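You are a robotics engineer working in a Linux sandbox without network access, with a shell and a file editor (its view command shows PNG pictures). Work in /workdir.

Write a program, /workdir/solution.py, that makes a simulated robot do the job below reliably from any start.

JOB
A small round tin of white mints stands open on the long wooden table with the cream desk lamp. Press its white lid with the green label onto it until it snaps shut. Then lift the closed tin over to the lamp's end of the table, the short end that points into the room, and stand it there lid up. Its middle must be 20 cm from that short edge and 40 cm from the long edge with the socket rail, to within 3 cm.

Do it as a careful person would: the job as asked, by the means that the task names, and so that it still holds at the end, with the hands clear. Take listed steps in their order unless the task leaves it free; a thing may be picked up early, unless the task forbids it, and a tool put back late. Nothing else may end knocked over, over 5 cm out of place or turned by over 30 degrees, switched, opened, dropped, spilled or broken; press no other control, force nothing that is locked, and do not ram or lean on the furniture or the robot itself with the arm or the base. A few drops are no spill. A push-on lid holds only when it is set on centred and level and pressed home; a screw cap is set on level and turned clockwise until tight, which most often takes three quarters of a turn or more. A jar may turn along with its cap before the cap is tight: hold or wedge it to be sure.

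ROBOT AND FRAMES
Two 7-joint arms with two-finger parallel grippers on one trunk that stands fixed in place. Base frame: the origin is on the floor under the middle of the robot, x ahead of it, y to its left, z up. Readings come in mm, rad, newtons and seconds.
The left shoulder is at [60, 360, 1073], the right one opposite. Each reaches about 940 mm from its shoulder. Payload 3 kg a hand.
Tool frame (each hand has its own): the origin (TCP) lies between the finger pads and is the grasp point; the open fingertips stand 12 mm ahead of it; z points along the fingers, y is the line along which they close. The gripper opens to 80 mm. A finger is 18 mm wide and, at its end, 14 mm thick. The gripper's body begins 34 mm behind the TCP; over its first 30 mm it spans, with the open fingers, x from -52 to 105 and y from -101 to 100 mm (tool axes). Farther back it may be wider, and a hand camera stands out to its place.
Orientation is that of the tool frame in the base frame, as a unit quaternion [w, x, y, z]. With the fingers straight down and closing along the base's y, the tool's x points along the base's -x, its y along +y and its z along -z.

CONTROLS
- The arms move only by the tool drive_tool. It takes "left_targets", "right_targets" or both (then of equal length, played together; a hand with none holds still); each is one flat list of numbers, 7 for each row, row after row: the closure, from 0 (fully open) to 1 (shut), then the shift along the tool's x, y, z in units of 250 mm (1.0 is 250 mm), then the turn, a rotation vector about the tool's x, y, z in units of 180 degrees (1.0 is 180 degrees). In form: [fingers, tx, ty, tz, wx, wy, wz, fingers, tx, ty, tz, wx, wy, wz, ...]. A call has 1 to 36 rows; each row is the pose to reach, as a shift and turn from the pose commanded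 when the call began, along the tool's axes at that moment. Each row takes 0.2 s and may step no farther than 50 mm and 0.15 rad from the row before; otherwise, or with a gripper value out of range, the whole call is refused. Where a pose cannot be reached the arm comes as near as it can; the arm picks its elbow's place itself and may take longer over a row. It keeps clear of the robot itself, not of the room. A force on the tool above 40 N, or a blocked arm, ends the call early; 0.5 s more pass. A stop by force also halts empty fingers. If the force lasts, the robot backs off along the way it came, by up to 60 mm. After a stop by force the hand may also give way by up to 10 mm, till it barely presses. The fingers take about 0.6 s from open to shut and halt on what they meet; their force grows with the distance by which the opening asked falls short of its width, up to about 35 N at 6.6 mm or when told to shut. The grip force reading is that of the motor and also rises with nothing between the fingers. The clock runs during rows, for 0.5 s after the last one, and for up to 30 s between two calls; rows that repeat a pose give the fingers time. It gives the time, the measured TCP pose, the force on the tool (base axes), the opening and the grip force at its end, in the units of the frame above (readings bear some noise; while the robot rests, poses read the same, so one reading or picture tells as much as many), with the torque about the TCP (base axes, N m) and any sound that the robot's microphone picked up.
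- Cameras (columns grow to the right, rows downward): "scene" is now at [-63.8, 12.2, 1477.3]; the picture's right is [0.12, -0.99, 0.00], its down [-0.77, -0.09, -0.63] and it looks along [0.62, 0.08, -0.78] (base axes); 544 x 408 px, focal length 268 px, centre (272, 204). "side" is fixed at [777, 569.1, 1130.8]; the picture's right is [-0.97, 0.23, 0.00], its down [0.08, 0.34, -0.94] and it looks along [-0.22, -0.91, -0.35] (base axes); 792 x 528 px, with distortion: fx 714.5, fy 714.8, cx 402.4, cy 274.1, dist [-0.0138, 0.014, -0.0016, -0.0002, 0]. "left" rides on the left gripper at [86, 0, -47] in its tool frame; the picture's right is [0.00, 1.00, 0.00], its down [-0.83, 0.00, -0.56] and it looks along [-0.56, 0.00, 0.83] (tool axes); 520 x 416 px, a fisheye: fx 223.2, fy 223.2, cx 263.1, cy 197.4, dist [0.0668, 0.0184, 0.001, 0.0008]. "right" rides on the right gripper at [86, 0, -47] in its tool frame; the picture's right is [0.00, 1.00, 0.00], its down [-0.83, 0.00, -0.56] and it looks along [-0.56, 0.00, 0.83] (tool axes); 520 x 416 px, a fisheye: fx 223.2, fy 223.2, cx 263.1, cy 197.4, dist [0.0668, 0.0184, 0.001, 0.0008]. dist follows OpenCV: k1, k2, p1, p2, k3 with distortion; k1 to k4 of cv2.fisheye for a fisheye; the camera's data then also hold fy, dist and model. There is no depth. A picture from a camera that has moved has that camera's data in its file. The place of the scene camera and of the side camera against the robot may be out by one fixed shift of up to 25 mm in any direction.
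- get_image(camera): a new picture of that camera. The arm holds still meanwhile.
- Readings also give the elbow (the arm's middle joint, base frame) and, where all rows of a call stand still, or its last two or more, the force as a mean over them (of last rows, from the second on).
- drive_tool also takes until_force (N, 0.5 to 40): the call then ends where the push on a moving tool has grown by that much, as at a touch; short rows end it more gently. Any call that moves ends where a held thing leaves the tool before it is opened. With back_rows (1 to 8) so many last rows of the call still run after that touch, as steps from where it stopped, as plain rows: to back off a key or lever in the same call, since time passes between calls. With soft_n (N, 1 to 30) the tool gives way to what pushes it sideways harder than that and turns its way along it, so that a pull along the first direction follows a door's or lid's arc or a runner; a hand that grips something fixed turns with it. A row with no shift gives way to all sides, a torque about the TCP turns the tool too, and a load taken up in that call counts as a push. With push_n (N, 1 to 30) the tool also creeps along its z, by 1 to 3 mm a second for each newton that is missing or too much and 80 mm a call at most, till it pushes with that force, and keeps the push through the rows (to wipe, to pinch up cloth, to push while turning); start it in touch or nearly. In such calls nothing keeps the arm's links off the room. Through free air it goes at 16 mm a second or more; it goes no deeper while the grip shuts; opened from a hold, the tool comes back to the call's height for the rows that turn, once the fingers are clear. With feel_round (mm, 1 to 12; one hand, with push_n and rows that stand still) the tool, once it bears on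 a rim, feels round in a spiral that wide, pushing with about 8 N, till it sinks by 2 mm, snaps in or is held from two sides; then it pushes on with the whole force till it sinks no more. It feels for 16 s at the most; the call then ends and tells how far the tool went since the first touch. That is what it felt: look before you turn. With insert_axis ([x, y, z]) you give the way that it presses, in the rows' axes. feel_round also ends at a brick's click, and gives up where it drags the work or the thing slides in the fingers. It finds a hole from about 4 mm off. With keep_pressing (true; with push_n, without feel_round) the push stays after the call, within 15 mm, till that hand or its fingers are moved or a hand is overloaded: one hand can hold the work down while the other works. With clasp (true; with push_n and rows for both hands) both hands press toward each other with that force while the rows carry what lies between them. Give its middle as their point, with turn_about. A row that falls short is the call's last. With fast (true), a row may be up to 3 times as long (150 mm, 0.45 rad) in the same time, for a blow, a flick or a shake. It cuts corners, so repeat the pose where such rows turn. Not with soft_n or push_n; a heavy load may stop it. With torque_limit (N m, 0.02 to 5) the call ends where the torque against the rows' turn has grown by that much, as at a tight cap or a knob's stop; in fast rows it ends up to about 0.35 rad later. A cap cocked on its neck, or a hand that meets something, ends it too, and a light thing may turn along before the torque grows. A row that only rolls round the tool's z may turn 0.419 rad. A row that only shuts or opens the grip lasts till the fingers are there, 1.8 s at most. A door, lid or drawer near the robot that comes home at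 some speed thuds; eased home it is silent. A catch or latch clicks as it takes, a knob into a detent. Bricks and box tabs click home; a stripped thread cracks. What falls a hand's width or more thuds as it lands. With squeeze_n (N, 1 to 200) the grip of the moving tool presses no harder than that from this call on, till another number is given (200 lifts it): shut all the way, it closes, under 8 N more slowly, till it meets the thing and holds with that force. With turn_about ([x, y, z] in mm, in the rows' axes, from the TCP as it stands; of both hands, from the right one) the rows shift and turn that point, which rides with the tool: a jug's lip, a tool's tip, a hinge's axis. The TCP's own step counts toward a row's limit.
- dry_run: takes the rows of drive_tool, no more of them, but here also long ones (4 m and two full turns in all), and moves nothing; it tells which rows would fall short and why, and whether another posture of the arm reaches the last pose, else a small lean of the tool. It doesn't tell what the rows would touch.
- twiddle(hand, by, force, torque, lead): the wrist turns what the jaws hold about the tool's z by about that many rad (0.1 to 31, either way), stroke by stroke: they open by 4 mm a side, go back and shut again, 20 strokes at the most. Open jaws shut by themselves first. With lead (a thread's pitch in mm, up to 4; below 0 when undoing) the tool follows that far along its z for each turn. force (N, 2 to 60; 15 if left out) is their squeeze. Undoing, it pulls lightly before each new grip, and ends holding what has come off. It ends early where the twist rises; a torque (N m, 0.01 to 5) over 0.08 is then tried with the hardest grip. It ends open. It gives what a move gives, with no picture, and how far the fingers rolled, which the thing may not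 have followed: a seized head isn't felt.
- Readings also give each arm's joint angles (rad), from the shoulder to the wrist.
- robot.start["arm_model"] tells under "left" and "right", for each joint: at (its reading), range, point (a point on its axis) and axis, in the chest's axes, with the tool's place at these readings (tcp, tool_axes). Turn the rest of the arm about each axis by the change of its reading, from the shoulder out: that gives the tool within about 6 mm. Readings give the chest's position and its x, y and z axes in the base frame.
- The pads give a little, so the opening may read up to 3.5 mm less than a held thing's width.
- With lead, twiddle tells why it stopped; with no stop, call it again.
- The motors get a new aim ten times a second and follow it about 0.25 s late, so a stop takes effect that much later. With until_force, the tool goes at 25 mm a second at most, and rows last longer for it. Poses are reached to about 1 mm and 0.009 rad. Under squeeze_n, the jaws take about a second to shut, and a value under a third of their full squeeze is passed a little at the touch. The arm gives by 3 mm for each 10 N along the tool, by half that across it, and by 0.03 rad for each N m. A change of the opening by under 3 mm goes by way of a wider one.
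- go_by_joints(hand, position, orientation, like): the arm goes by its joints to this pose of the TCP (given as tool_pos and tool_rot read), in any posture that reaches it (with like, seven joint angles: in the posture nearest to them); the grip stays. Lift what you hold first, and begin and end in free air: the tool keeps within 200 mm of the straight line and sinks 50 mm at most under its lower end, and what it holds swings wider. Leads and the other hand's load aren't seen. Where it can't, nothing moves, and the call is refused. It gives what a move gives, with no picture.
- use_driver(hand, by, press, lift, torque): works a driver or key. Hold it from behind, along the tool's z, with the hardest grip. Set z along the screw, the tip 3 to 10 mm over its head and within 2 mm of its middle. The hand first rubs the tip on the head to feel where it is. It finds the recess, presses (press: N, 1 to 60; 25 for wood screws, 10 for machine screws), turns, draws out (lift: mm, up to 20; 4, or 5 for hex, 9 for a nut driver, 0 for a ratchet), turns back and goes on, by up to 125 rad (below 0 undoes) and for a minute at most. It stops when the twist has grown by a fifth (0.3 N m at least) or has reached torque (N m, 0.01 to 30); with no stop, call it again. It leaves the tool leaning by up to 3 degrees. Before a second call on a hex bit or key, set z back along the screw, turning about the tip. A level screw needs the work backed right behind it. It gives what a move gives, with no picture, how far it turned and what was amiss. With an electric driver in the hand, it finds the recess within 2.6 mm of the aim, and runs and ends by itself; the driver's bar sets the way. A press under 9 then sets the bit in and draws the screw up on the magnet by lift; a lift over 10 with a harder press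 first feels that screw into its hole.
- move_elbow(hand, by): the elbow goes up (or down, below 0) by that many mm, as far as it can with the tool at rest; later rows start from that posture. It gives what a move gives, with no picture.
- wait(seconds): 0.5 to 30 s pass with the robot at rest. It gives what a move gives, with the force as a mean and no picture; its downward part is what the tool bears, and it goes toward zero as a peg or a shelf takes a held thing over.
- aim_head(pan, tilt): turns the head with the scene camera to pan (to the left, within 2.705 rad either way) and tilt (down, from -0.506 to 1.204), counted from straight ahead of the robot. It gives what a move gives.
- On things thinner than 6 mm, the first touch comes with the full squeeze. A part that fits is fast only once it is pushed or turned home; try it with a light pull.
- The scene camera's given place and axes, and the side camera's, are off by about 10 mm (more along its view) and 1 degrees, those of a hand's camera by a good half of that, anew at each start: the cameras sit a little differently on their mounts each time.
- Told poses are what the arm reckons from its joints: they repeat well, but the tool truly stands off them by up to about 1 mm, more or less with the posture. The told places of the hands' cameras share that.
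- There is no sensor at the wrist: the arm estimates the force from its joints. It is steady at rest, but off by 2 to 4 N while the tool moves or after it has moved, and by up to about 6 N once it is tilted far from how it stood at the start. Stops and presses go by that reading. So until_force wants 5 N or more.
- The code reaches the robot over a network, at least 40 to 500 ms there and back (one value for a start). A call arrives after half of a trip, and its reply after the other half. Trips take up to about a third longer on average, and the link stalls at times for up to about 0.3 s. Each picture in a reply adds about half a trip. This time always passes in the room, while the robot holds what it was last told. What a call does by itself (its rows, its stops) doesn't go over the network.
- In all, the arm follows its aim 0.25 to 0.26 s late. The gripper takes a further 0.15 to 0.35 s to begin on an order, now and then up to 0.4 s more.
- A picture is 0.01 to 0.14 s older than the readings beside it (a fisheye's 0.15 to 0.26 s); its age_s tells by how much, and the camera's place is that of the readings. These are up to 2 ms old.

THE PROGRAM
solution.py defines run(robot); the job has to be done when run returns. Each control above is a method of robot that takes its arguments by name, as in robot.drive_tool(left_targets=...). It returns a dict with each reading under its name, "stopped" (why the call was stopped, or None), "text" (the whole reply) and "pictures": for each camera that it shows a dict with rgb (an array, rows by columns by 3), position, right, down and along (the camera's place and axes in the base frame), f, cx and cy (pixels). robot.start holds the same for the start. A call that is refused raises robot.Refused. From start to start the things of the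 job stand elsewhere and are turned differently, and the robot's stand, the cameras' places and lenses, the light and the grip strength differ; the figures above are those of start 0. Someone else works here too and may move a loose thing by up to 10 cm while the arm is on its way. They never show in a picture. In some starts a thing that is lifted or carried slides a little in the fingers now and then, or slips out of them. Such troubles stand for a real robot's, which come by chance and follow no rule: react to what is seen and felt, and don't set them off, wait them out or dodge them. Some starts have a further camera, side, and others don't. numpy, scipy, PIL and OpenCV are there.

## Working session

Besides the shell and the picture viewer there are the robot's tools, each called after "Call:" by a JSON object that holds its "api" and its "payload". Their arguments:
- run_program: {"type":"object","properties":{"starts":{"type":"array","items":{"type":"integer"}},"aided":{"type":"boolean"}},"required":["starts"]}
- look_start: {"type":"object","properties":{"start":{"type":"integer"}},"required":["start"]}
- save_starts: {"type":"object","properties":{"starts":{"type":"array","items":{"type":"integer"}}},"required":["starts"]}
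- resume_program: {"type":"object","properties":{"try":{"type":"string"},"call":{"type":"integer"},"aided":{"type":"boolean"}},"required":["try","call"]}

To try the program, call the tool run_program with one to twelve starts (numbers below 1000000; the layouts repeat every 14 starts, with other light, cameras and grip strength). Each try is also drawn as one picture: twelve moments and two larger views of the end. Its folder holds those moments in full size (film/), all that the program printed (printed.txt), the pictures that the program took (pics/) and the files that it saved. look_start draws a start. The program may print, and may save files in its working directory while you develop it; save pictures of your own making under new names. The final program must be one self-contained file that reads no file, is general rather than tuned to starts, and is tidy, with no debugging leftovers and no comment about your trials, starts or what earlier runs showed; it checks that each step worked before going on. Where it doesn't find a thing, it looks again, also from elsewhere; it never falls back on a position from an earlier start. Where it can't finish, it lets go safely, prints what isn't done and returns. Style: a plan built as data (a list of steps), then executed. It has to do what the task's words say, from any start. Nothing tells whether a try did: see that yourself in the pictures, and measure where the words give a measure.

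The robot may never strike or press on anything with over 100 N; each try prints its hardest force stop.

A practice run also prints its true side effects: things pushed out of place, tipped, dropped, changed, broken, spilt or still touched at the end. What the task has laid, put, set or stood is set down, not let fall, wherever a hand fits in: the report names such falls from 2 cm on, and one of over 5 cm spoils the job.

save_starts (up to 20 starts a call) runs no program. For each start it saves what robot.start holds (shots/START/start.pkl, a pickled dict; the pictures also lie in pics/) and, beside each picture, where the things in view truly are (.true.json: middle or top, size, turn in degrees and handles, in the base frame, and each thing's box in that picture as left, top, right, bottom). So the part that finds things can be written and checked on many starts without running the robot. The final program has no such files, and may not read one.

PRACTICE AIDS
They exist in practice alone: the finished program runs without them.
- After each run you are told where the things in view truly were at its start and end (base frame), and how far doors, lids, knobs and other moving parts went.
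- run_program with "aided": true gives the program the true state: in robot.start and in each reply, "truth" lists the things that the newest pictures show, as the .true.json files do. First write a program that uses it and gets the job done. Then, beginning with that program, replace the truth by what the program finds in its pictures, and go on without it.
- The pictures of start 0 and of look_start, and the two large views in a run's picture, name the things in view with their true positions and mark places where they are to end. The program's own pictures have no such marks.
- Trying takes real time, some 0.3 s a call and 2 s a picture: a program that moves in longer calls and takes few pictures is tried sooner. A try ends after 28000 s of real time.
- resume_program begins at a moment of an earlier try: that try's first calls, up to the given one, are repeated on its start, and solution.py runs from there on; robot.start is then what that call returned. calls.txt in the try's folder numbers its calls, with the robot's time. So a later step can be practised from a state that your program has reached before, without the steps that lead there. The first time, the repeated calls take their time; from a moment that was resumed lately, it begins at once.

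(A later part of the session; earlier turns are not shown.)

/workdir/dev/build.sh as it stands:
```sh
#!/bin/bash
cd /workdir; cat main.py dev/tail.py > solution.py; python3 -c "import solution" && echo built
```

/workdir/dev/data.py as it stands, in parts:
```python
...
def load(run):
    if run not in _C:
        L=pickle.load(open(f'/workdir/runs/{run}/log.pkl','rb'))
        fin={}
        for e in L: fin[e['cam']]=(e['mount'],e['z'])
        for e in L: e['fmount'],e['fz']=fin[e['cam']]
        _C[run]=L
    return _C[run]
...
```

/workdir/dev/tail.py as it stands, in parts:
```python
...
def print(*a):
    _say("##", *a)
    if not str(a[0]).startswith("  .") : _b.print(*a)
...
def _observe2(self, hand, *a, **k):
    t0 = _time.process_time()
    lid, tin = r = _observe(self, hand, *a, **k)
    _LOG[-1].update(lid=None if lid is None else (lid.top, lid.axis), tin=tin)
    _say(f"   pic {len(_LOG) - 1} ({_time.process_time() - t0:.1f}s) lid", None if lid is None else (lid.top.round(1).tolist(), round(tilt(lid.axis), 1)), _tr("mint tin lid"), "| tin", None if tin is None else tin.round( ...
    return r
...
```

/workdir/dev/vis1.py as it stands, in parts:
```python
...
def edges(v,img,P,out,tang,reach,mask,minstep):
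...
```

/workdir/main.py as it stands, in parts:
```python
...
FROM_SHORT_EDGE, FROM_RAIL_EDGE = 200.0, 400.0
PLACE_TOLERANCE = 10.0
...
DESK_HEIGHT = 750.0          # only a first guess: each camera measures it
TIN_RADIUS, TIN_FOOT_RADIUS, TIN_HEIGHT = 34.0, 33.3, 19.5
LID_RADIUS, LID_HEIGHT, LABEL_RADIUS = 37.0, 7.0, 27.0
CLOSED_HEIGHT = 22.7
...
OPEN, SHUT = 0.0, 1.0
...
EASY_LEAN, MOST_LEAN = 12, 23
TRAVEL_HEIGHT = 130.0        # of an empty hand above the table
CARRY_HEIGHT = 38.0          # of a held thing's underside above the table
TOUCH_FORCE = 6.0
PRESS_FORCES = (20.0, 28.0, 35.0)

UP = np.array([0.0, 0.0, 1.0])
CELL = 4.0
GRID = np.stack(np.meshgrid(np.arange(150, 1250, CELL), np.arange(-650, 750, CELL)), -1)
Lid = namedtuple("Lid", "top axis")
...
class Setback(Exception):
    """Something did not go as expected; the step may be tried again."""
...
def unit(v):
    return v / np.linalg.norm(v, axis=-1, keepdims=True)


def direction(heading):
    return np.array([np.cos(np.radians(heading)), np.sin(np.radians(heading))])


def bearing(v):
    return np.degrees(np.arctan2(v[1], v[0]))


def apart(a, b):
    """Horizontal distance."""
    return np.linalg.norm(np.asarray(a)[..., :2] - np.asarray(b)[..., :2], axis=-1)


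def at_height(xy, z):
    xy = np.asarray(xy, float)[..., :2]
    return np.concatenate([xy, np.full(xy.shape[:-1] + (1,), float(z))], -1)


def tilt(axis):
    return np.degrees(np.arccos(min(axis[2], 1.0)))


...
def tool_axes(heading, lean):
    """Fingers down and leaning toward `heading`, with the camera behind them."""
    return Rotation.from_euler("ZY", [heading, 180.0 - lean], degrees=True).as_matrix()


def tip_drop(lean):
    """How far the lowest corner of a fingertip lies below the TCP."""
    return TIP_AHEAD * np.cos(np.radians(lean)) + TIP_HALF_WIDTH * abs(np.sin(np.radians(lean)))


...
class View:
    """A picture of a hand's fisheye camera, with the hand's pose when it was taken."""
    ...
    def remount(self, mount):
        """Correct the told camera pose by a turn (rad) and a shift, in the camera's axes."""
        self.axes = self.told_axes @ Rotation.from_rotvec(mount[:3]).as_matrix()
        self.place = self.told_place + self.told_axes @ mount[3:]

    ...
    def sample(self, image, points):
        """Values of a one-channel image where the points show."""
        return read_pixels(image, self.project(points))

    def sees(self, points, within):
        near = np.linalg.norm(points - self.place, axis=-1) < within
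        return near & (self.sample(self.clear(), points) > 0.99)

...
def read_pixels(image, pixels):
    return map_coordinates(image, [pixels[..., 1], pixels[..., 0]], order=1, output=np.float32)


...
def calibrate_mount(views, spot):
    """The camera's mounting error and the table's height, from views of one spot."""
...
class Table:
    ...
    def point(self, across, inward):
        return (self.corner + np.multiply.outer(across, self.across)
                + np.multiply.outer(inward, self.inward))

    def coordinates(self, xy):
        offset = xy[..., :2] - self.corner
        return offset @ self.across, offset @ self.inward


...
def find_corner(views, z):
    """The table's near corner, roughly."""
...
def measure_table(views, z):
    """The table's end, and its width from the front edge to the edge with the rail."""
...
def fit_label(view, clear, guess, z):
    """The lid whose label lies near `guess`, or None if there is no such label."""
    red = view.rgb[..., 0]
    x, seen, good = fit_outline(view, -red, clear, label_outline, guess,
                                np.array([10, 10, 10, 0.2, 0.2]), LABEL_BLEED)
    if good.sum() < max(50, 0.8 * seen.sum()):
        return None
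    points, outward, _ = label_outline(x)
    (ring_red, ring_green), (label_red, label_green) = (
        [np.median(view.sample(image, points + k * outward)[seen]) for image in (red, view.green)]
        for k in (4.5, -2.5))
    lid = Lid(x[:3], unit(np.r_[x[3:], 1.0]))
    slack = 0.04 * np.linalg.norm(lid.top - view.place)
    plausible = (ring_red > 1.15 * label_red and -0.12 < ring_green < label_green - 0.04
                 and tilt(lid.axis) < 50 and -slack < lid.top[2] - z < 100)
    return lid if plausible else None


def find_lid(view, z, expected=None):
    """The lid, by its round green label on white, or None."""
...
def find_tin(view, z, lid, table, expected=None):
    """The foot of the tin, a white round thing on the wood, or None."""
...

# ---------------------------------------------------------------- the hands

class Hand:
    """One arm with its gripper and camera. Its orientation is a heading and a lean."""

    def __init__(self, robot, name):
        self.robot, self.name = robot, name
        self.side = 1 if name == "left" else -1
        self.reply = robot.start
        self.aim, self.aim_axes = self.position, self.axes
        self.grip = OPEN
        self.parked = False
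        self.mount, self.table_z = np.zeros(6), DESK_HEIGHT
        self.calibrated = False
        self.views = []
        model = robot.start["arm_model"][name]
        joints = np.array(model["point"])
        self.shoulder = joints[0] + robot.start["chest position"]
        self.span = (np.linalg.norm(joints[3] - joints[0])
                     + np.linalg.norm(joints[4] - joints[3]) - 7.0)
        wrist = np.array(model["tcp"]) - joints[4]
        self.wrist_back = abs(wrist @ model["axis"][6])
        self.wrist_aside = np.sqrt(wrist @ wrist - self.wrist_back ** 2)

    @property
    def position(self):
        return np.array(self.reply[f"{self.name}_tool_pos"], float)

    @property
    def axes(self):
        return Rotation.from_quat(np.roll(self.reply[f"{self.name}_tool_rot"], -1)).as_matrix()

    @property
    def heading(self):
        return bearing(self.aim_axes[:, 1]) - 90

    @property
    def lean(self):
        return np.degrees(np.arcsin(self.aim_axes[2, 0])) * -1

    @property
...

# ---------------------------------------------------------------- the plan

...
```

View /workdir/dev/m.png

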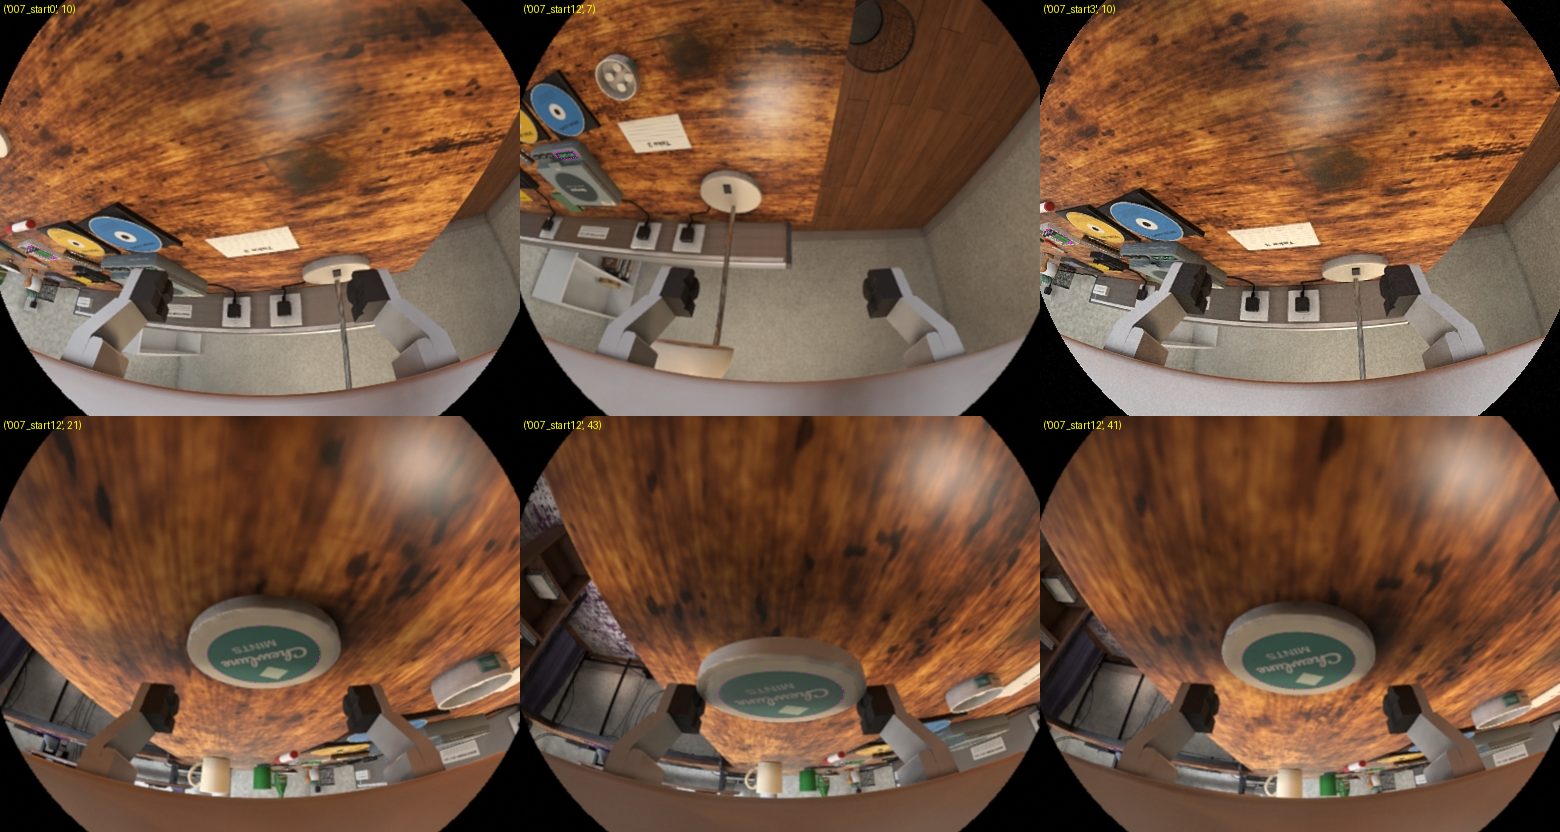

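```bash
cd /workdir; python3 - <<'EOF'
s=open('main.py').read()
s=s.replace('''    slack = 0.04 * np.linalg.norm(lid.top - view.place)
    plausible = (ring_red > 1.15 * label_red and -0.12 < ring_green < label_green - 0.04
                 and tilt(lid.axis) < 50 and -slack < lid.top[2] - z < 100)
    return lid if plausible else None
''','''    sight = view.place - lid.top
    slack = 0.03 * np.linalg.norm(sight)
    coloured = ring_red > 1.15 * label_red and -0.12 < ring_green < label_green - 0.04
    plain = view.focal[0] * LABEL_RADIUS * (sight @ lid.axis) / (sight @ sight) > 8
    borne = -slack < lid.top[2] - z < 32 + slack or np.linalg.norm(lid.top - view.tcp) < 30
    return lid if coloured and plain and borne and tilt(lid.axis) < 50 else None
''')
a=s.index("# ---------------------------------------------------------------- the hands")
b=s.index("# ---------------------------------------------------------------- the plan")
new='''# ---------------------------------------------------------------- the hands

class Hand:
    """One arm with its gripper and camera. Its orientation is a heading and a lean."""

    def __init__(self, robot, name):
        self.robot, self.name = robot, name
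        self.side = 1 if name == "left" else -1
        self.reply = robot.start
        self.aim, self.aim_axes = self.position, self.axes
        self.grip = OPEN
        self.parked = False
        self.mount, self.table_z = np.zeros(6), DESK_HEIGHT
        self.calibrated = False
        self.views = []
        model = robot.start["arm_model"][name]
        joints = np.array(model["point"])
        self.shoulder = joints[0] + robot.start["chest position"]
        self.span = (np.linalg.norm(joints[3] - joints[0])
                     + np.linalg.norm(joints[4] - joints[3]) - 7.0)
        wrist = np.array(model["tcp"]) - joints[4]
        self.wrist_back = abs(wrist @ model["axis"][6])
        self.wrist_aside = np.sqrt(wrist @ wrist - self.wrist_back ** 2)

    @property
    def position(self):
        return np.array(self.reply[f"{self.name}_tool_pos"], float)

    @property
    def axes(self):
        return Rotation.from_quat(np.roll(self.reply[f"{self.name}_tool_rot"], -1)).as_matrix()

    @property
    def heading(self):
        return heading_and_lean(self.aim_axes)[0]

    @property
    def lean(self):
        return heading_and_lean(self.aim_axes)[1]

    @property
    def opening(self):
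        return self.reply[f"{self.name}_opening"]

    @property
    def holding(self):
        return self.grip == SHUT and self.opening > 2 * TIN_RADIUS - 12

    @property
    def heard_snap(self):
        return "snap" in str(self.reply.get("heard"))

    def facing(self, xy):
        """The heading from the shoulder to a place."""
        return bearing(xy[:2] - self.shoulder[:2])

    def reaches(self, xy, heading, lean):
        """Whether the fingertips get down to the table there."""
        fingers = tool_axes(heading, lean)[:, 2]
        tcp = at_height(xy, self.table_z + tip_drop(lean))
        back = self.shoulder - (tcp - self.wrist_back * fingers)
        aside = np.linalg.norm(np.cross(back, fingers)) - self.wrist_aside
        return np.hypot(aside, back @ fingers) <= self.span

    def least_lean(self, *places):
        """The least lean that reaches all the places; infinite if none does."""
        return next((lean for lean in range(MOST_LEAN + 1)
                     if all(self.reaches(xy, self.facing(xy), lean) for xy in places)), np.inf)

    def drive(self, position, axes, shares, **options):
        """Go the given shares of the straight way to a pose, one row each; gives any stop."""
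        start, start_axes = self.aim, self.aim_axes
        way = position - start
        turn = Rotation.from_matrix(start_axes.T @ axes).as_rotvec()
        step = np.r_[start_axes.T @ way / 250, turn / np.pi]
        rows = [float(value) for share in shares for value in (self.grip, *(share * step))]
        self.reply = self.robot.drive_tool(**{f"{self.name}_targets": rows}, **options)
        self.parked = False
        stopped = self.reply["stopped"]
        if not stopped:
            self.aim, self.aim_axes = position, axes
        elif "on the row's line" in stopped and np.linalg.norm(turn) < 0.01 < np.linalg.norm(way):
            self.aim = start + unit(way) * ((self.position - start) @ unit(way))
        else:
            self.aim, self.aim_axes = self.position, self.axes
        if stopped and "left the tool" in stopped:
            raise Setback("the thing slipped out of the fingers")
        return stopped

    def move(self, position, heading=None, lean=None):
        """Go through free air, starting and ending gently."""
        axes = tool_axes(self.heading if heading is None else heading,
                         self.lean if lean is None else lean)
        angle = Rotation.from_matrix(self.aim_axes.T @ axes).magnitude()
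        pace = 28 if self.grip == SHUT else 48
        count = int(1.6 * max(np.linalg.norm(position - self.aim) / pace, angle / 0.14)) + 2
        if count > 36:
            half = Rotation.from_matrix([self.aim_axes, axes]).mean().as_matrix()
            self.move((self.aim + position) / 2, *heading_and_lean(half))
            self.move(position, *heading_and_lean(axes))
            return
        stopped = self.drive(position, axes, (1 - np.cos(np.linspace(0, np.pi, count + 1)[1:])) / 2)
        if stopped:
            raise Setback(f"the {self.name} hand was stopped: {stopped}")
        if np.linalg.norm(self.position - position) > 8:
            raise Setback(f"the {self.name} hand fell short of its aim")

    def nudge(self, shift, lean=None):
        self.move(self.aim + shift, lean=lean)

    def rise_to(self, height):
        """Go straight up till the TCP is at least that high above the table."""
        if self.aim[2] < self.table_z + height - 15:
            self.move(at_height(self.aim, self.table_z + height))

    def travel(self, position, heading, lean=0.0):
        """Go somewhere with an empty hand, clear above the things on the table."""
        if apart(self.aim, position) > 60 or abs(heading - self.heading) > 20:
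            self.rise_to(TRAVEL_HEIGHT)
            if position[2] < self.table_z + TRAVEL_HEIGHT - 25:
                self.move(at_height(position, self.table_z + TRAVEL_HEIGHT), heading, lean)
        self.move(position, heading, lean)

    def park(self):
        if not self.parked:
            self.travel(np.array([470.0, self.side * 390.0, DESK_HEIGHT + 250]), 0.0)
            self.parked = True

    def lower(self, depth, pace, force=TOUCH_FORCE):
        """Go straight down by `pace` a row; true if that ends at a touch."""
        while depth > 0.5:
            leg = min(depth, 36 * pace)
            shares = np.linspace(0, 1, min(int(np.ceil(leg / pace)), 36) + 1)[1:]
            if self.drive(self.aim - leg * UP, self.aim_axes, shares, until_force=force):
                return True
            depth -= leg
        return False

    def set_grip(self, grip):
        self.grip = grip
        self.drive(self.aim, self.aim_axes, [0] * 4)

    def look(self):
        self.reply = self.robot.wait(seconds=0.5)
        picture = self.robot.get_image(camera=self.name)["pictures"][self.name]
        return View(picture, self.position, self.axes, self.opening, self.mount)


# ---------------------------------------------------------------- the job

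class Job:
    """What is known of the scene, and the actions that the plan is made of."""

    def __init__(self, robot):
        self.left, self.right = self.hands = Hand(robot, "left"), Hand(robot, "right")
        self.table = self.goal = None
        self.lid = self.tin = None
        self.in_hand = None      # the held lid, in the tool's frame
        self.closed = False
        self.clutter = np.ones(GRID.shape[:2], np.float32)

    def use(self, hand):
        """Get the other hand out of the way."""
        (self.right if hand is self.left else self.left).park()
        return hand

    @property
    def height(self):
        """How far the underside of what a grip on the lid lifts lies below the lid's top."""
        return CLOSED_HEIGHT if self.closed else LID_HEIGHT

    # Looking

    def note_clutter(self, view, z):
        plane = at_height(GRID, z)
        seen = view.sees(plane, 450)
        self.clutter[seen] += 0.65 * (1 - view.sample(view.wood, plane) - self.clutter)[seen]
        self.clutter[np.minimum(*self.table.coordinates(GRID)) < 0] = 0

    def observe(self, hand):
        """Take a picture and note where the lid and the tin are; gives those that it shows."""
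        view = hand.look()
        expected = self.lid
        if hand.holding:
            expected = Lid(view.tcp + view.tool @ self.in_hand.top, view.tool @ self.in_hand.axis)
        else:
            self.note_clutter(view, hand.table_z)
        lid = find_lid(view, hand.table_z, expected)
        tin = find_tin(view, hand.table_z, lid, self.table, self.tin)
        if tin is not None:
            self.tin = tin
        if lid is not None:
            self.lid = lid
            if not hand.holding and np.linalg.norm(lid.top - view.place) < 330:
                if not self.lid_on_tin(hand):
                    self.closed = False
                elif tin is None:
                    self.tin = at_height(lid.top, hand.table_z)
        return lid, tin

    def lid_on_tin(self, hand):
        return self.lid.top[2] - hand.table_z > CLOSED_HEIGHT - 4

    def find_table(self, attempt):
        """Look down from both hands, from higher up and farther back each time."""
        for hand in self.hands:
            hand.rise_to(230)
        for hand in self.hands:
            hand.move(np.array([520.0 - 50 * attempt, hand.side * 190.0,
                                DESK_HEIGHT + 290 + 40 * attempt]), -hand.side * 15.0, 0.0)
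        for hand in self.hands:
            hand.views.append(hand.look())
        self.table = find_corner(self.left.views + self.right.views, DESK_HEIGHT)

    def calibrate(self, hand, attempt):
        """See one spot of the table from several sides, and work out how the camera sits."""
        self.use(hand)
        spot = self.table.point(220 + 25 * attempt, 230 - 30 * attempt)
        heading = hand.facing(spot)
        views = []
        for turn, lean, ahead, height in ((0, 0, 0, 230), (55, 0, 0, 130), (0, 20, 40, 130),
                                          (-55, 0, 0, 130), (0, -18, -50, 110)):
            hand.travel(at_height(spot + ahead * direction(heading), hand.table_z + height),
                        heading + turn, lean)
            views.append(hand.look())
        hand.mount, hand.table_z = calibrate_mount(views, spot - 20 * direction(heading))
        hand.views += views
        for view in hand.views:
            view.remount(hand.mount)
            self.note_clutter(view, hand.table_z)
        hand.calibrated = True

    def measure_goal(self, attempt):
        """Look along the short edge toward the rail, and measure from those two edges."""
        hand = self.use(self.left)
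        spot = self.table.point(350 - 40 * attempt, 110 - 30 * attempt)
        hand.travel(at_height(spot, hand.table_z + 290), self.table.heading - 5 * attempt, 20.0)
        hand.views.append(hand.look())
        table, width = measure_table(hand.views, hand.table_z)
        if not 600 < width < 1000:
            raise Setback("the table's end does not measure as a short edge")
        self.table, self.goal = table, table.point(width - FROM_RAIL_EDGE, FROM_SHORT_EDGE)
        print(f"  the tin is to stand at {self.goal.round()}")

    def search(self, attempt):
        """Look over the table from one place after another till tin and lid are both found."""
        for across, inward in ((200, 250), (150, 480), (310, 250), (130, 130), (300, 400), (80, 350)):
            xy = self.table.point(across - 15 * attempt, inward + 30 * attempt)
            hand = min(self.hands, key=lambda hand: apart(xy, hand.shoulder) + 60 * hand.parked)
            heading = hand.facing(xy)
            xy = hand.shoulder[:2] + min(apart(xy, hand.shoulder), 740) * direction(heading)
            self.use(hand).travel(at_height(xy, hand.table_z + 190 - 25 * attempt),
                                  heading + (0, 25, -25)[attempt % 3], 8.0)
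            self.observe(hand)
            if self.things_known():
                return
        raise Setback(f"the {'lid' if self.lid is None else 'tin'} is not to be seen")

    def things_known(self):
        return self.lid is not None and self.tin is not None

    # Choosing

    def choose_heading(self, hand, xy, lean, slope=(0.0, 0.0)):
        """A heading at which the gripper has room, and closes across a tilted lid's slope."""
        fingers = [[x, side * y] for x in (-12, 0, 12) for y in (48, 54, 60) for side in (-1, 1)]
        body = [[x, side * y] for x in (-25, 0, 25) for y in (85, 105) for side in (-1, 1)]
        camera = [[x, y] for x in (-80, -100, -120) for y in (-20, 0, 20)]
        parts = ((fingers, 1.0), (body, 0.2), (camera, float(lean > EASY_LEAN)))

        def cost(heading):
            plan = np.array([direction(heading), direction(heading + 90)])
            crowding = sum(
                weight * read_pixels(self.clutter, (xy[:2] + part @ plan - GRID[0, 0]) / CELL).mean()
                for part, weight in parts)
            return crowding + 5 * abs(slope @ plan[1]) + 0.004 * abs(heading - hand.facing(xy))

        headings = [h for h in hand.facing(xy) + np.arange(-80, 81, 10) if hand.reaches(xy, h, lean)]
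        if not headings:
            raise Setback(f"the {hand.name} hand does not reach there as it leans")
        return min(headings, key=cost)

    def free_spot(self, near, reachers, avoid=()):
        """The bare spot of the table nearest to `near` that all (hand, lean) pairs reach."""
        disc = (CELL * np.hypot(*np.mgrid[-16:17, -16:17]) < 64).astype(np.float32)
        cost = 1500 * cv2.filter2D(self.clutter, -1, disc / disc.sum()) + apart(GRID, near)
        cost[np.minimum(*self.table.coordinates(GRID)) < 110] = np.inf
        for xy in avoid:
            cost[apart(GRID, xy) < 130] = np.inf
        cost, spots = cost[::3, ::3].ravel(), GRID[::3, ::3].reshape(-1, 2)
        for xy in spots[np.argsort(cost)[:np.isfinite(cost).sum()]]:
            if all(hand.reaches(xy + 30 * direction(hand.facing(xy)), hand.facing(xy), lean)
                   for hand, lean in reachers):
                return xy
        raise Setback("no free spot within reach")

    def obstacles(self):
        """What a lid that is set down has to keep away from."""
        return [] if self.closed or self.tin is None else [self.tin]

    def choose_carrier(self, source, target):
        """Hand and lean for a carry, and a spot to hand over at if the other hand must go on."""
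        def best(*places):
            return min(self.hands, key=lambda hand: (
                hand.least_lean(*places), max(apart(xy, hand.shoulder) for xy in places)))

        hand, first, second = best(source, target), best(source), best(target)
        relayed = max(first.least_lean(source), second.least_lean(target))
        if not np.isfinite(relayed):
            raise Setback("neither hand reaches that far")
        if hand.least_lean(source, target) <= max(EASY_LEAN, relayed + 5):
            return hand, hand.least_lean(source, target), None
        spot = self.free_spot((source[:2] + target[:2]) / 2, [(first, 0), (second, 0)],
                              self.obstacles())
        return first, first.least_lean(source), spot

    # Handling

    def hover_over_lid(self, hand, lean):
        """Centre the open fingers just above the lid; false if the lid is now somewhere else."""
        lean = min(lean + 2, MOST_LEAN) if lean else 0
        heading = self.choose_heading(hand, self.lid.top, lean, self.lid.axis[:2])
        for gap in (60, 12):
            aimed = self.lid
            hand.travel(aimed.top + (gap + tip_drop(lean)) * UP, heading, lean)
            lid, _ = self.observe(hand)
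            if lid is None:
                raise Setback("the lid is not where it was")
            if apart(lid.top, aimed.top) > gap / 2 or np.linalg.norm(lid.axis - aimed.axis) > 0.15:
                return False
        return True

    def pick_up(self, hand):
        """Grip the lid below the fingers by its rim and lift it; see if the tin comes along."""
        top, on_tin = self.lid.top, self.lid_on_tin(hand)
        tips = max(top[2] - (13.0 if self.closed else LID_HEIGHT + 1.0), hand.table_z + 4)
        hand.nudge(at_height(top - hand.position, -6))
        if hand.lower(hand.position[2] - tip_drop(hand.lean) - tips, 1.5):
            raise Setback("a finger met something on the way down")
        if top[2] - hand.table_z < LID_HEIGHT + 3.5:
            if not hand.lower(10, 0.6):
                raise Setback("the fingers did not find the table")
            hand.nudge(0.8 * UP)
        hand.set_grip(SHUT)
        if not hand.holding:
            raise Setback("the fingers closed on nothing")
        self.in_hand = Lid((top - hand.position) @ hand.axes, self.lid.axis @ hand.axes)
        hand.nudge((CARRY_HEIGHT - 4) * UP)
        _, tin = self.held_lid(hand)
        self.closed = on_tin and (tin is None or apart(tin, top) > 2 * TIN_RADIUS)

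    def held_lid(self, hand):
        """Look again with the lid in hand; gives the lid and, if it shows, the tin on the table."""
        lid, tin = self.observe(hand)
        if not hand.holding or lid is None or np.linalg.norm(lid.top - hand.position) > 30:
            raise Setback("the lid is not to be seen in the fingers")
        self.in_hand = Lid((lid.top - hand.position) @ hand.axes, lid.axis @ hand.axes)
        return lid, tin

    def carry(self, hand, xy):
        """Bring the middle of the held lid over a place, low above the things on the table."""
        heading = self.choose_heading(hand, xy, hand.lean)
        offset = tool_axes(heading, hand.lean) @ self.in_hand.top
        target = at_height(xy, hand.table_z + CARRY_HEIGHT + self.height) - offset
        if abs(target[2] - hand.aim[2]) > 6:
            hand.move(at_height(hand.aim, target[2]))
        hand.move(target, heading)

    def level(self, hand, lid):
        """The lean that levels the held lid, and the lid's top from the TCP at that lean."""
        slope = np.degrees(np.arcsin(lid.axis[:2] @ direction(hand.heading)))
        lean = np.clip(hand.lean + (slope if abs(slope) > 1 else 0), -15, MOST_LEAN + 2)
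        turn = tool_axes(hand.heading, lean) @ tool_axes(hand.heading, hand.lean).T
        return lean, turn @ (lid.top - hand.position)

    def put_down(self, hand, xy):
        """Carry the held thing to a place, lower it till the table bears it, and let go."""
        self.carry(hand, xy)
        lid, _ = self.held_lid(hand)
        lean, offset = self.level(hand, lid)
        if hand.reaches(hand.aim, hand.heading, lean):
            hand.nudge(at_height(xy, lid.top[2]) - offset - hand.position, lean)
        gap = lid.top[2] - hand.table_z - self.height
        before = hand.position[2]
        touched = hand.lower(gap - 7, 3) or hand.lower(15 + self.height - LID_HEIGHT, 0.8)
        if not touched or before - hand.position[2] < gap - 12:
            raise Setback("the thing did not come to rest on the table")
        self.let_go(hand)

    def let_go(self, hand):
        """Open, rise, and see where the lid now lies."""
        self.lid = Lid(hand.position + hand.axes @ self.in_hand.top, UP)
        hand.set_grip(OPEN)
        hand.nudge(55 * UP)
        self.lid = self.observe(hand)[0]

    def line_up(self, hand):
        """Hold the lid level and centred just above the open tin."""
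        for _ in range(8):
            lid, tin = self.held_lid(hand)
            if tin is None:
                self.tin = None
                raise Setback("the tin is not where it was")
            miss = tin + (TIN_HEIGHT + SETTING_GAP + LID_HEIGHT) * UP - lid.top
            print(f"  .miss {miss.round(1)} tilted {tilt(lid.axis):.1f}")
            if apart(lid.top, tin) < 0.7 and abs(miss[2]) < 2 and tilt(lid.axis) < 2:
                return
            if apart(lid.top, tin) > 20:
                self.carry(hand, tin)
                continue
            lean, offset = self.level(hand, lid)
            target = lid.top + miss - offset
            if not hand.reaches(target[:2] - 6 * direction(hand.heading), hand.heading, lean):
                raise Setback("the lid sits askew in the fingers")
            hand.nudge(target - hand.position, lean)
        if np.linalg.norm(miss) > 2 or tilt(lid.axis) > 3:
            raise Setback("the lid does not line up with the tin")

    def press_home(self, hand):
        """Set the lid on the tin and press, harder each time, till it snaps; true if it did."""
        seat = hand.position[2] - (self.lid.top[2] - hand.table_z - CLOSED_HEIGHT)
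        touched = hand.lower(hand.position[2] - seat + 8, 1.0)
        if hand.heard_snap:
            return True
        if not touched or hand.position[2] > seat + 6:
            return False
        lid, _ = self.held_lid(hand)
        print(f"  .seated {(lid.top - self.tin).round(1)} tilted {tilt(lid.axis):.1f}")
        if tilt(lid.axis) > 3 or apart(lid.top, self.tin) > 3:
            return False
        rest = hand.aim
        for force in PRESS_FORCES:
            hand.lower(30, 1.5, force)
            if hand.heard_snap:
                return True
            hand.move(rest)
        return False

    def fetch_lid(self, target):
        """Pick up the lid, and a tin that is fast on it, with a hand that gets it to target()."""
        for _ in range(6):
            hand, lean, relay = self.choose_carrier(self.lid.top, target())
            if not self.hover_over_lid(self.use(hand), lean):
                continue
            closed = self.closed
            self.pick_up(hand)
            if closed != self.closed:
                raise Setback("the tin came up with the lid" if self.closed else "the lid is loose")
            if relay is None:
                return hand
            self.put_down(hand, relay)
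            if self.lid is None:
                break
        raise Setback("the lid could not be picked up")

    def close_tin(self, attempt):
        hand = self.fetch_lid(lambda: self.tin)
        self.carry(hand, self.tin)
        for _ in range(3):
            self.line_up(hand)
            if self.press_home(hand):
                self.closed = True
                self.let_go(hand)
                return
            hand.nudge((CARRY_HEIGHT - 12) * UP)
            if self.held_lid(hand)[1] is None:
                break
        raise Setback("the lid was not heard to snap shut")

    def place_tin(self, attempt):
        hand = self.fetch_lid(lambda: self.goal)
        if not self.closed:
            raise Setback("the lid is off the tin again")
        self.put_down(hand, self.goal)

    def tin_placed(self):
        return (self.closed and self.lid is not None and tilt(self.lid.axis) < 6
                and apart(self.lid.top, self.goal) < PLACE_TOLERANCE)

    def withdraw(self, attempt):
        """Look once more from higher up, and take both hands away."""
        hand = min(self.hands, key=lambda hand: apart(hand.aim, self.goal))
        heading = hand.facing(self.goal)
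        xy = self.goal - (50 + 25 * attempt) * direction(heading)
        self.use(hand).travel(at_height(xy, hand.table_z + TRAVEL_HEIGHT), heading)
        self.lid = self.observe(hand)[0]
        if self.tin_placed():
            hand.park()

    def hands_clear(self):
        return all(hand.parked for hand in self.hands)

    def free_hand(self, hand):
        """Set what the hand holds down on a bare spot; if that fails, right where it is."""
        tried = []
        while hand.holding and len(tried) < 2:
            tried.append(self.free_spot(hand.aim, [(hand, max(hand.lean, 0))],
                                        self.obstacles() + tried))
            try:
                self.put_down(hand, tried[-1])
            except Setback as setback:
                print(f"  setback: {setback}")
        if hand.holding:
            hand.lower(70, 1.5)
            self.let_go(hand)

    def recover(self):
        """After a setback: set down what is held, draw the hand up and look afresh."""
        for hand in self.hands:
            if hand.calibrated and not hand.parked:
                self.free_hand(hand)
                hand.rise_to(70)
                hand.set_grip(OPEN)
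                hand.rise_to(TRAVEL_HEIGHT)
                self.lid = self.observe(hand)[0]


'''
s=s[:a]+new+s[b:]
s=s.replace('''def tip_drop(lean):''','''def heading_and_lean(axes):
    return bearing(axes[:, 1]) - 90, -np.degrees(np.arcsin(axes[2, 0]))


def tip_drop(lean):''')
s=s.replace("TOUCH_FORCE = 6.0\n","SETTING_GAP = 9.0            # of the lid above the tin's rim while they are lined up\nTOUCH_FORCE = 6.0\n")
open('main.py','w').write(s)
EOF
sed -i 's/\[:90\]/[:150]/' dev/tail.py; sed -i 's/round(tilt(lid.axis), 1)/float(round(tilt(lid.axis), 1))/' dev/tail.py
python3 - <<'EOF'
import pickle,numpy as np
for s in range(20):
    d=pickle.load(open(f'/workdir/shots/{s}/start.pkl','rb')); print(s,d['left_tool_pos'],d['left_tool_rot'],d['right_tool_pos'],d['right_tool_rot'])
EOF
dev/build.sh
```

```text
0 [500.2, 158.5, 945.6] [0.0, 0.0, 1.0, 0.0] [444.7, -336.0, 994.8] [0.0, -0.001, 1.0, 0.0]
1 [606.3, 235.6, 961.1] [0.0, 0.0, 1.0, 0.0] [647.9, -252.2, 970.4] [0.0, 0.0, 1.0, 0.0]
2 [571.3, 146.0, 980.5] [0.0, 0.0, 1.0, 0.0] [522.1, -277.4, 1049.8] [-0.001, 0.0, 1.0, 0.0]
3 [535.4, 201.5, 1045.7] [0.0, -0.001, 1.0, -0.001] [462.7, -249.9, 964.2] [0.0, 0.0, 1.0, 0.0]
4 [483.4, 208.2, 1054.2] [0.001, 0.001, 1.0, 0.0] [557.2, -190.6, 948.8] [0.0, 0.0, 1.0, 0.0]
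5 [597.7, 301.0, 951.3] [0.0, 0.001, 1.0, 0.0] [624.9, -311.6, 1027.5] [-0.001, -0.001, 1.0, 0.0]
6 [518.8, 104.9, 1029.2] [-0.001, 0.0, 1.0, 0.0] [554.2, -327.5, 997.0] [0.0, 0.0, 1.0, 0.0]
7 [610.9, 189.2, 956.8] [0.0, 0.0, 1.0, 0.0] [563.7, -238.5, 981.6] [0.0, 0.0, 1.0, 0.0]
8 [597.2, 251.0, 966.8] [0.0, 0.0, 1.0, 0.0] [563.9, -338.7, 992.1] [0.0, 0.0, 1.0, 0.0]
9 [523.3, 196.2, 982.7] [0.001, 0.0, 1.0, 0.0] [638.9, -215.3, 948.5] [0.0, 0.0, 1.0, 0.0]
10 [530.5, 168.1, 956.4] [0.0, 0.0, 1.0, 0.0] [561.5, -283.2, 1035.7] [0.0, 0.0, 1.0, 0.0]
11 [651.4, 152.6, 972.6] [0.0, 0.0, 1.0, 0.0] [542.6, -360.7, 986.6] [0.0, 0.0, 1.0, 0.0]
12 [582.7, 172.6, 1050.6] [0.0, 0.0, 1.0, 0.0] [546.8, -267.6, 971.8] [0.001, 0.0, 1.0, 0.0]
13 [607.8, 302.3, 998.5] [0.0, 0.0, 1.0, 0.0] [460.7, -262.8, 947.2] [0.0, 0.0, 1.0, 0.0]
14 [481.0, 60.0, 1018.4] [-0.001, 0.0, 1.0, 0.001] [444.3, -330.6, 1028.4] [0.0, 0.0, 1.0, 0.0]
15 [512.6, 178.1, 992.1] [0.0, 0.0, 1.0, 0.0] [588.0, -323.6, 981.2] [0.0, 0.0, 1.0, 0.0]
16 [511.3, 195.1, 972.2] [0.001, 0.0, 1.0, 0.0] [503.2, -207.3, 1039.3] [0.0, -0.001, 1.0, 0.0]
17 [516.3, 137.6, 1046.7] [0.0, 0.0, 1.0, 0.0] [621.6, -243.9, 988.9] [-0.001, -0.001, 1.0, 0.0]
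18 [507.7, 200.6, 961.8] [0.0, 0.0, 1.0, 0.0] [512.7, -164.7, 985.3] [0.0, 0.0, 1.0, 0.0]
19 [521.8, 229.2, 1006.0] [0.0, 0.0, 1.0, 0.0] [478.1, -186.6, 1052.3] [0.0, 0.0, 1.0, 0.0]
built
```

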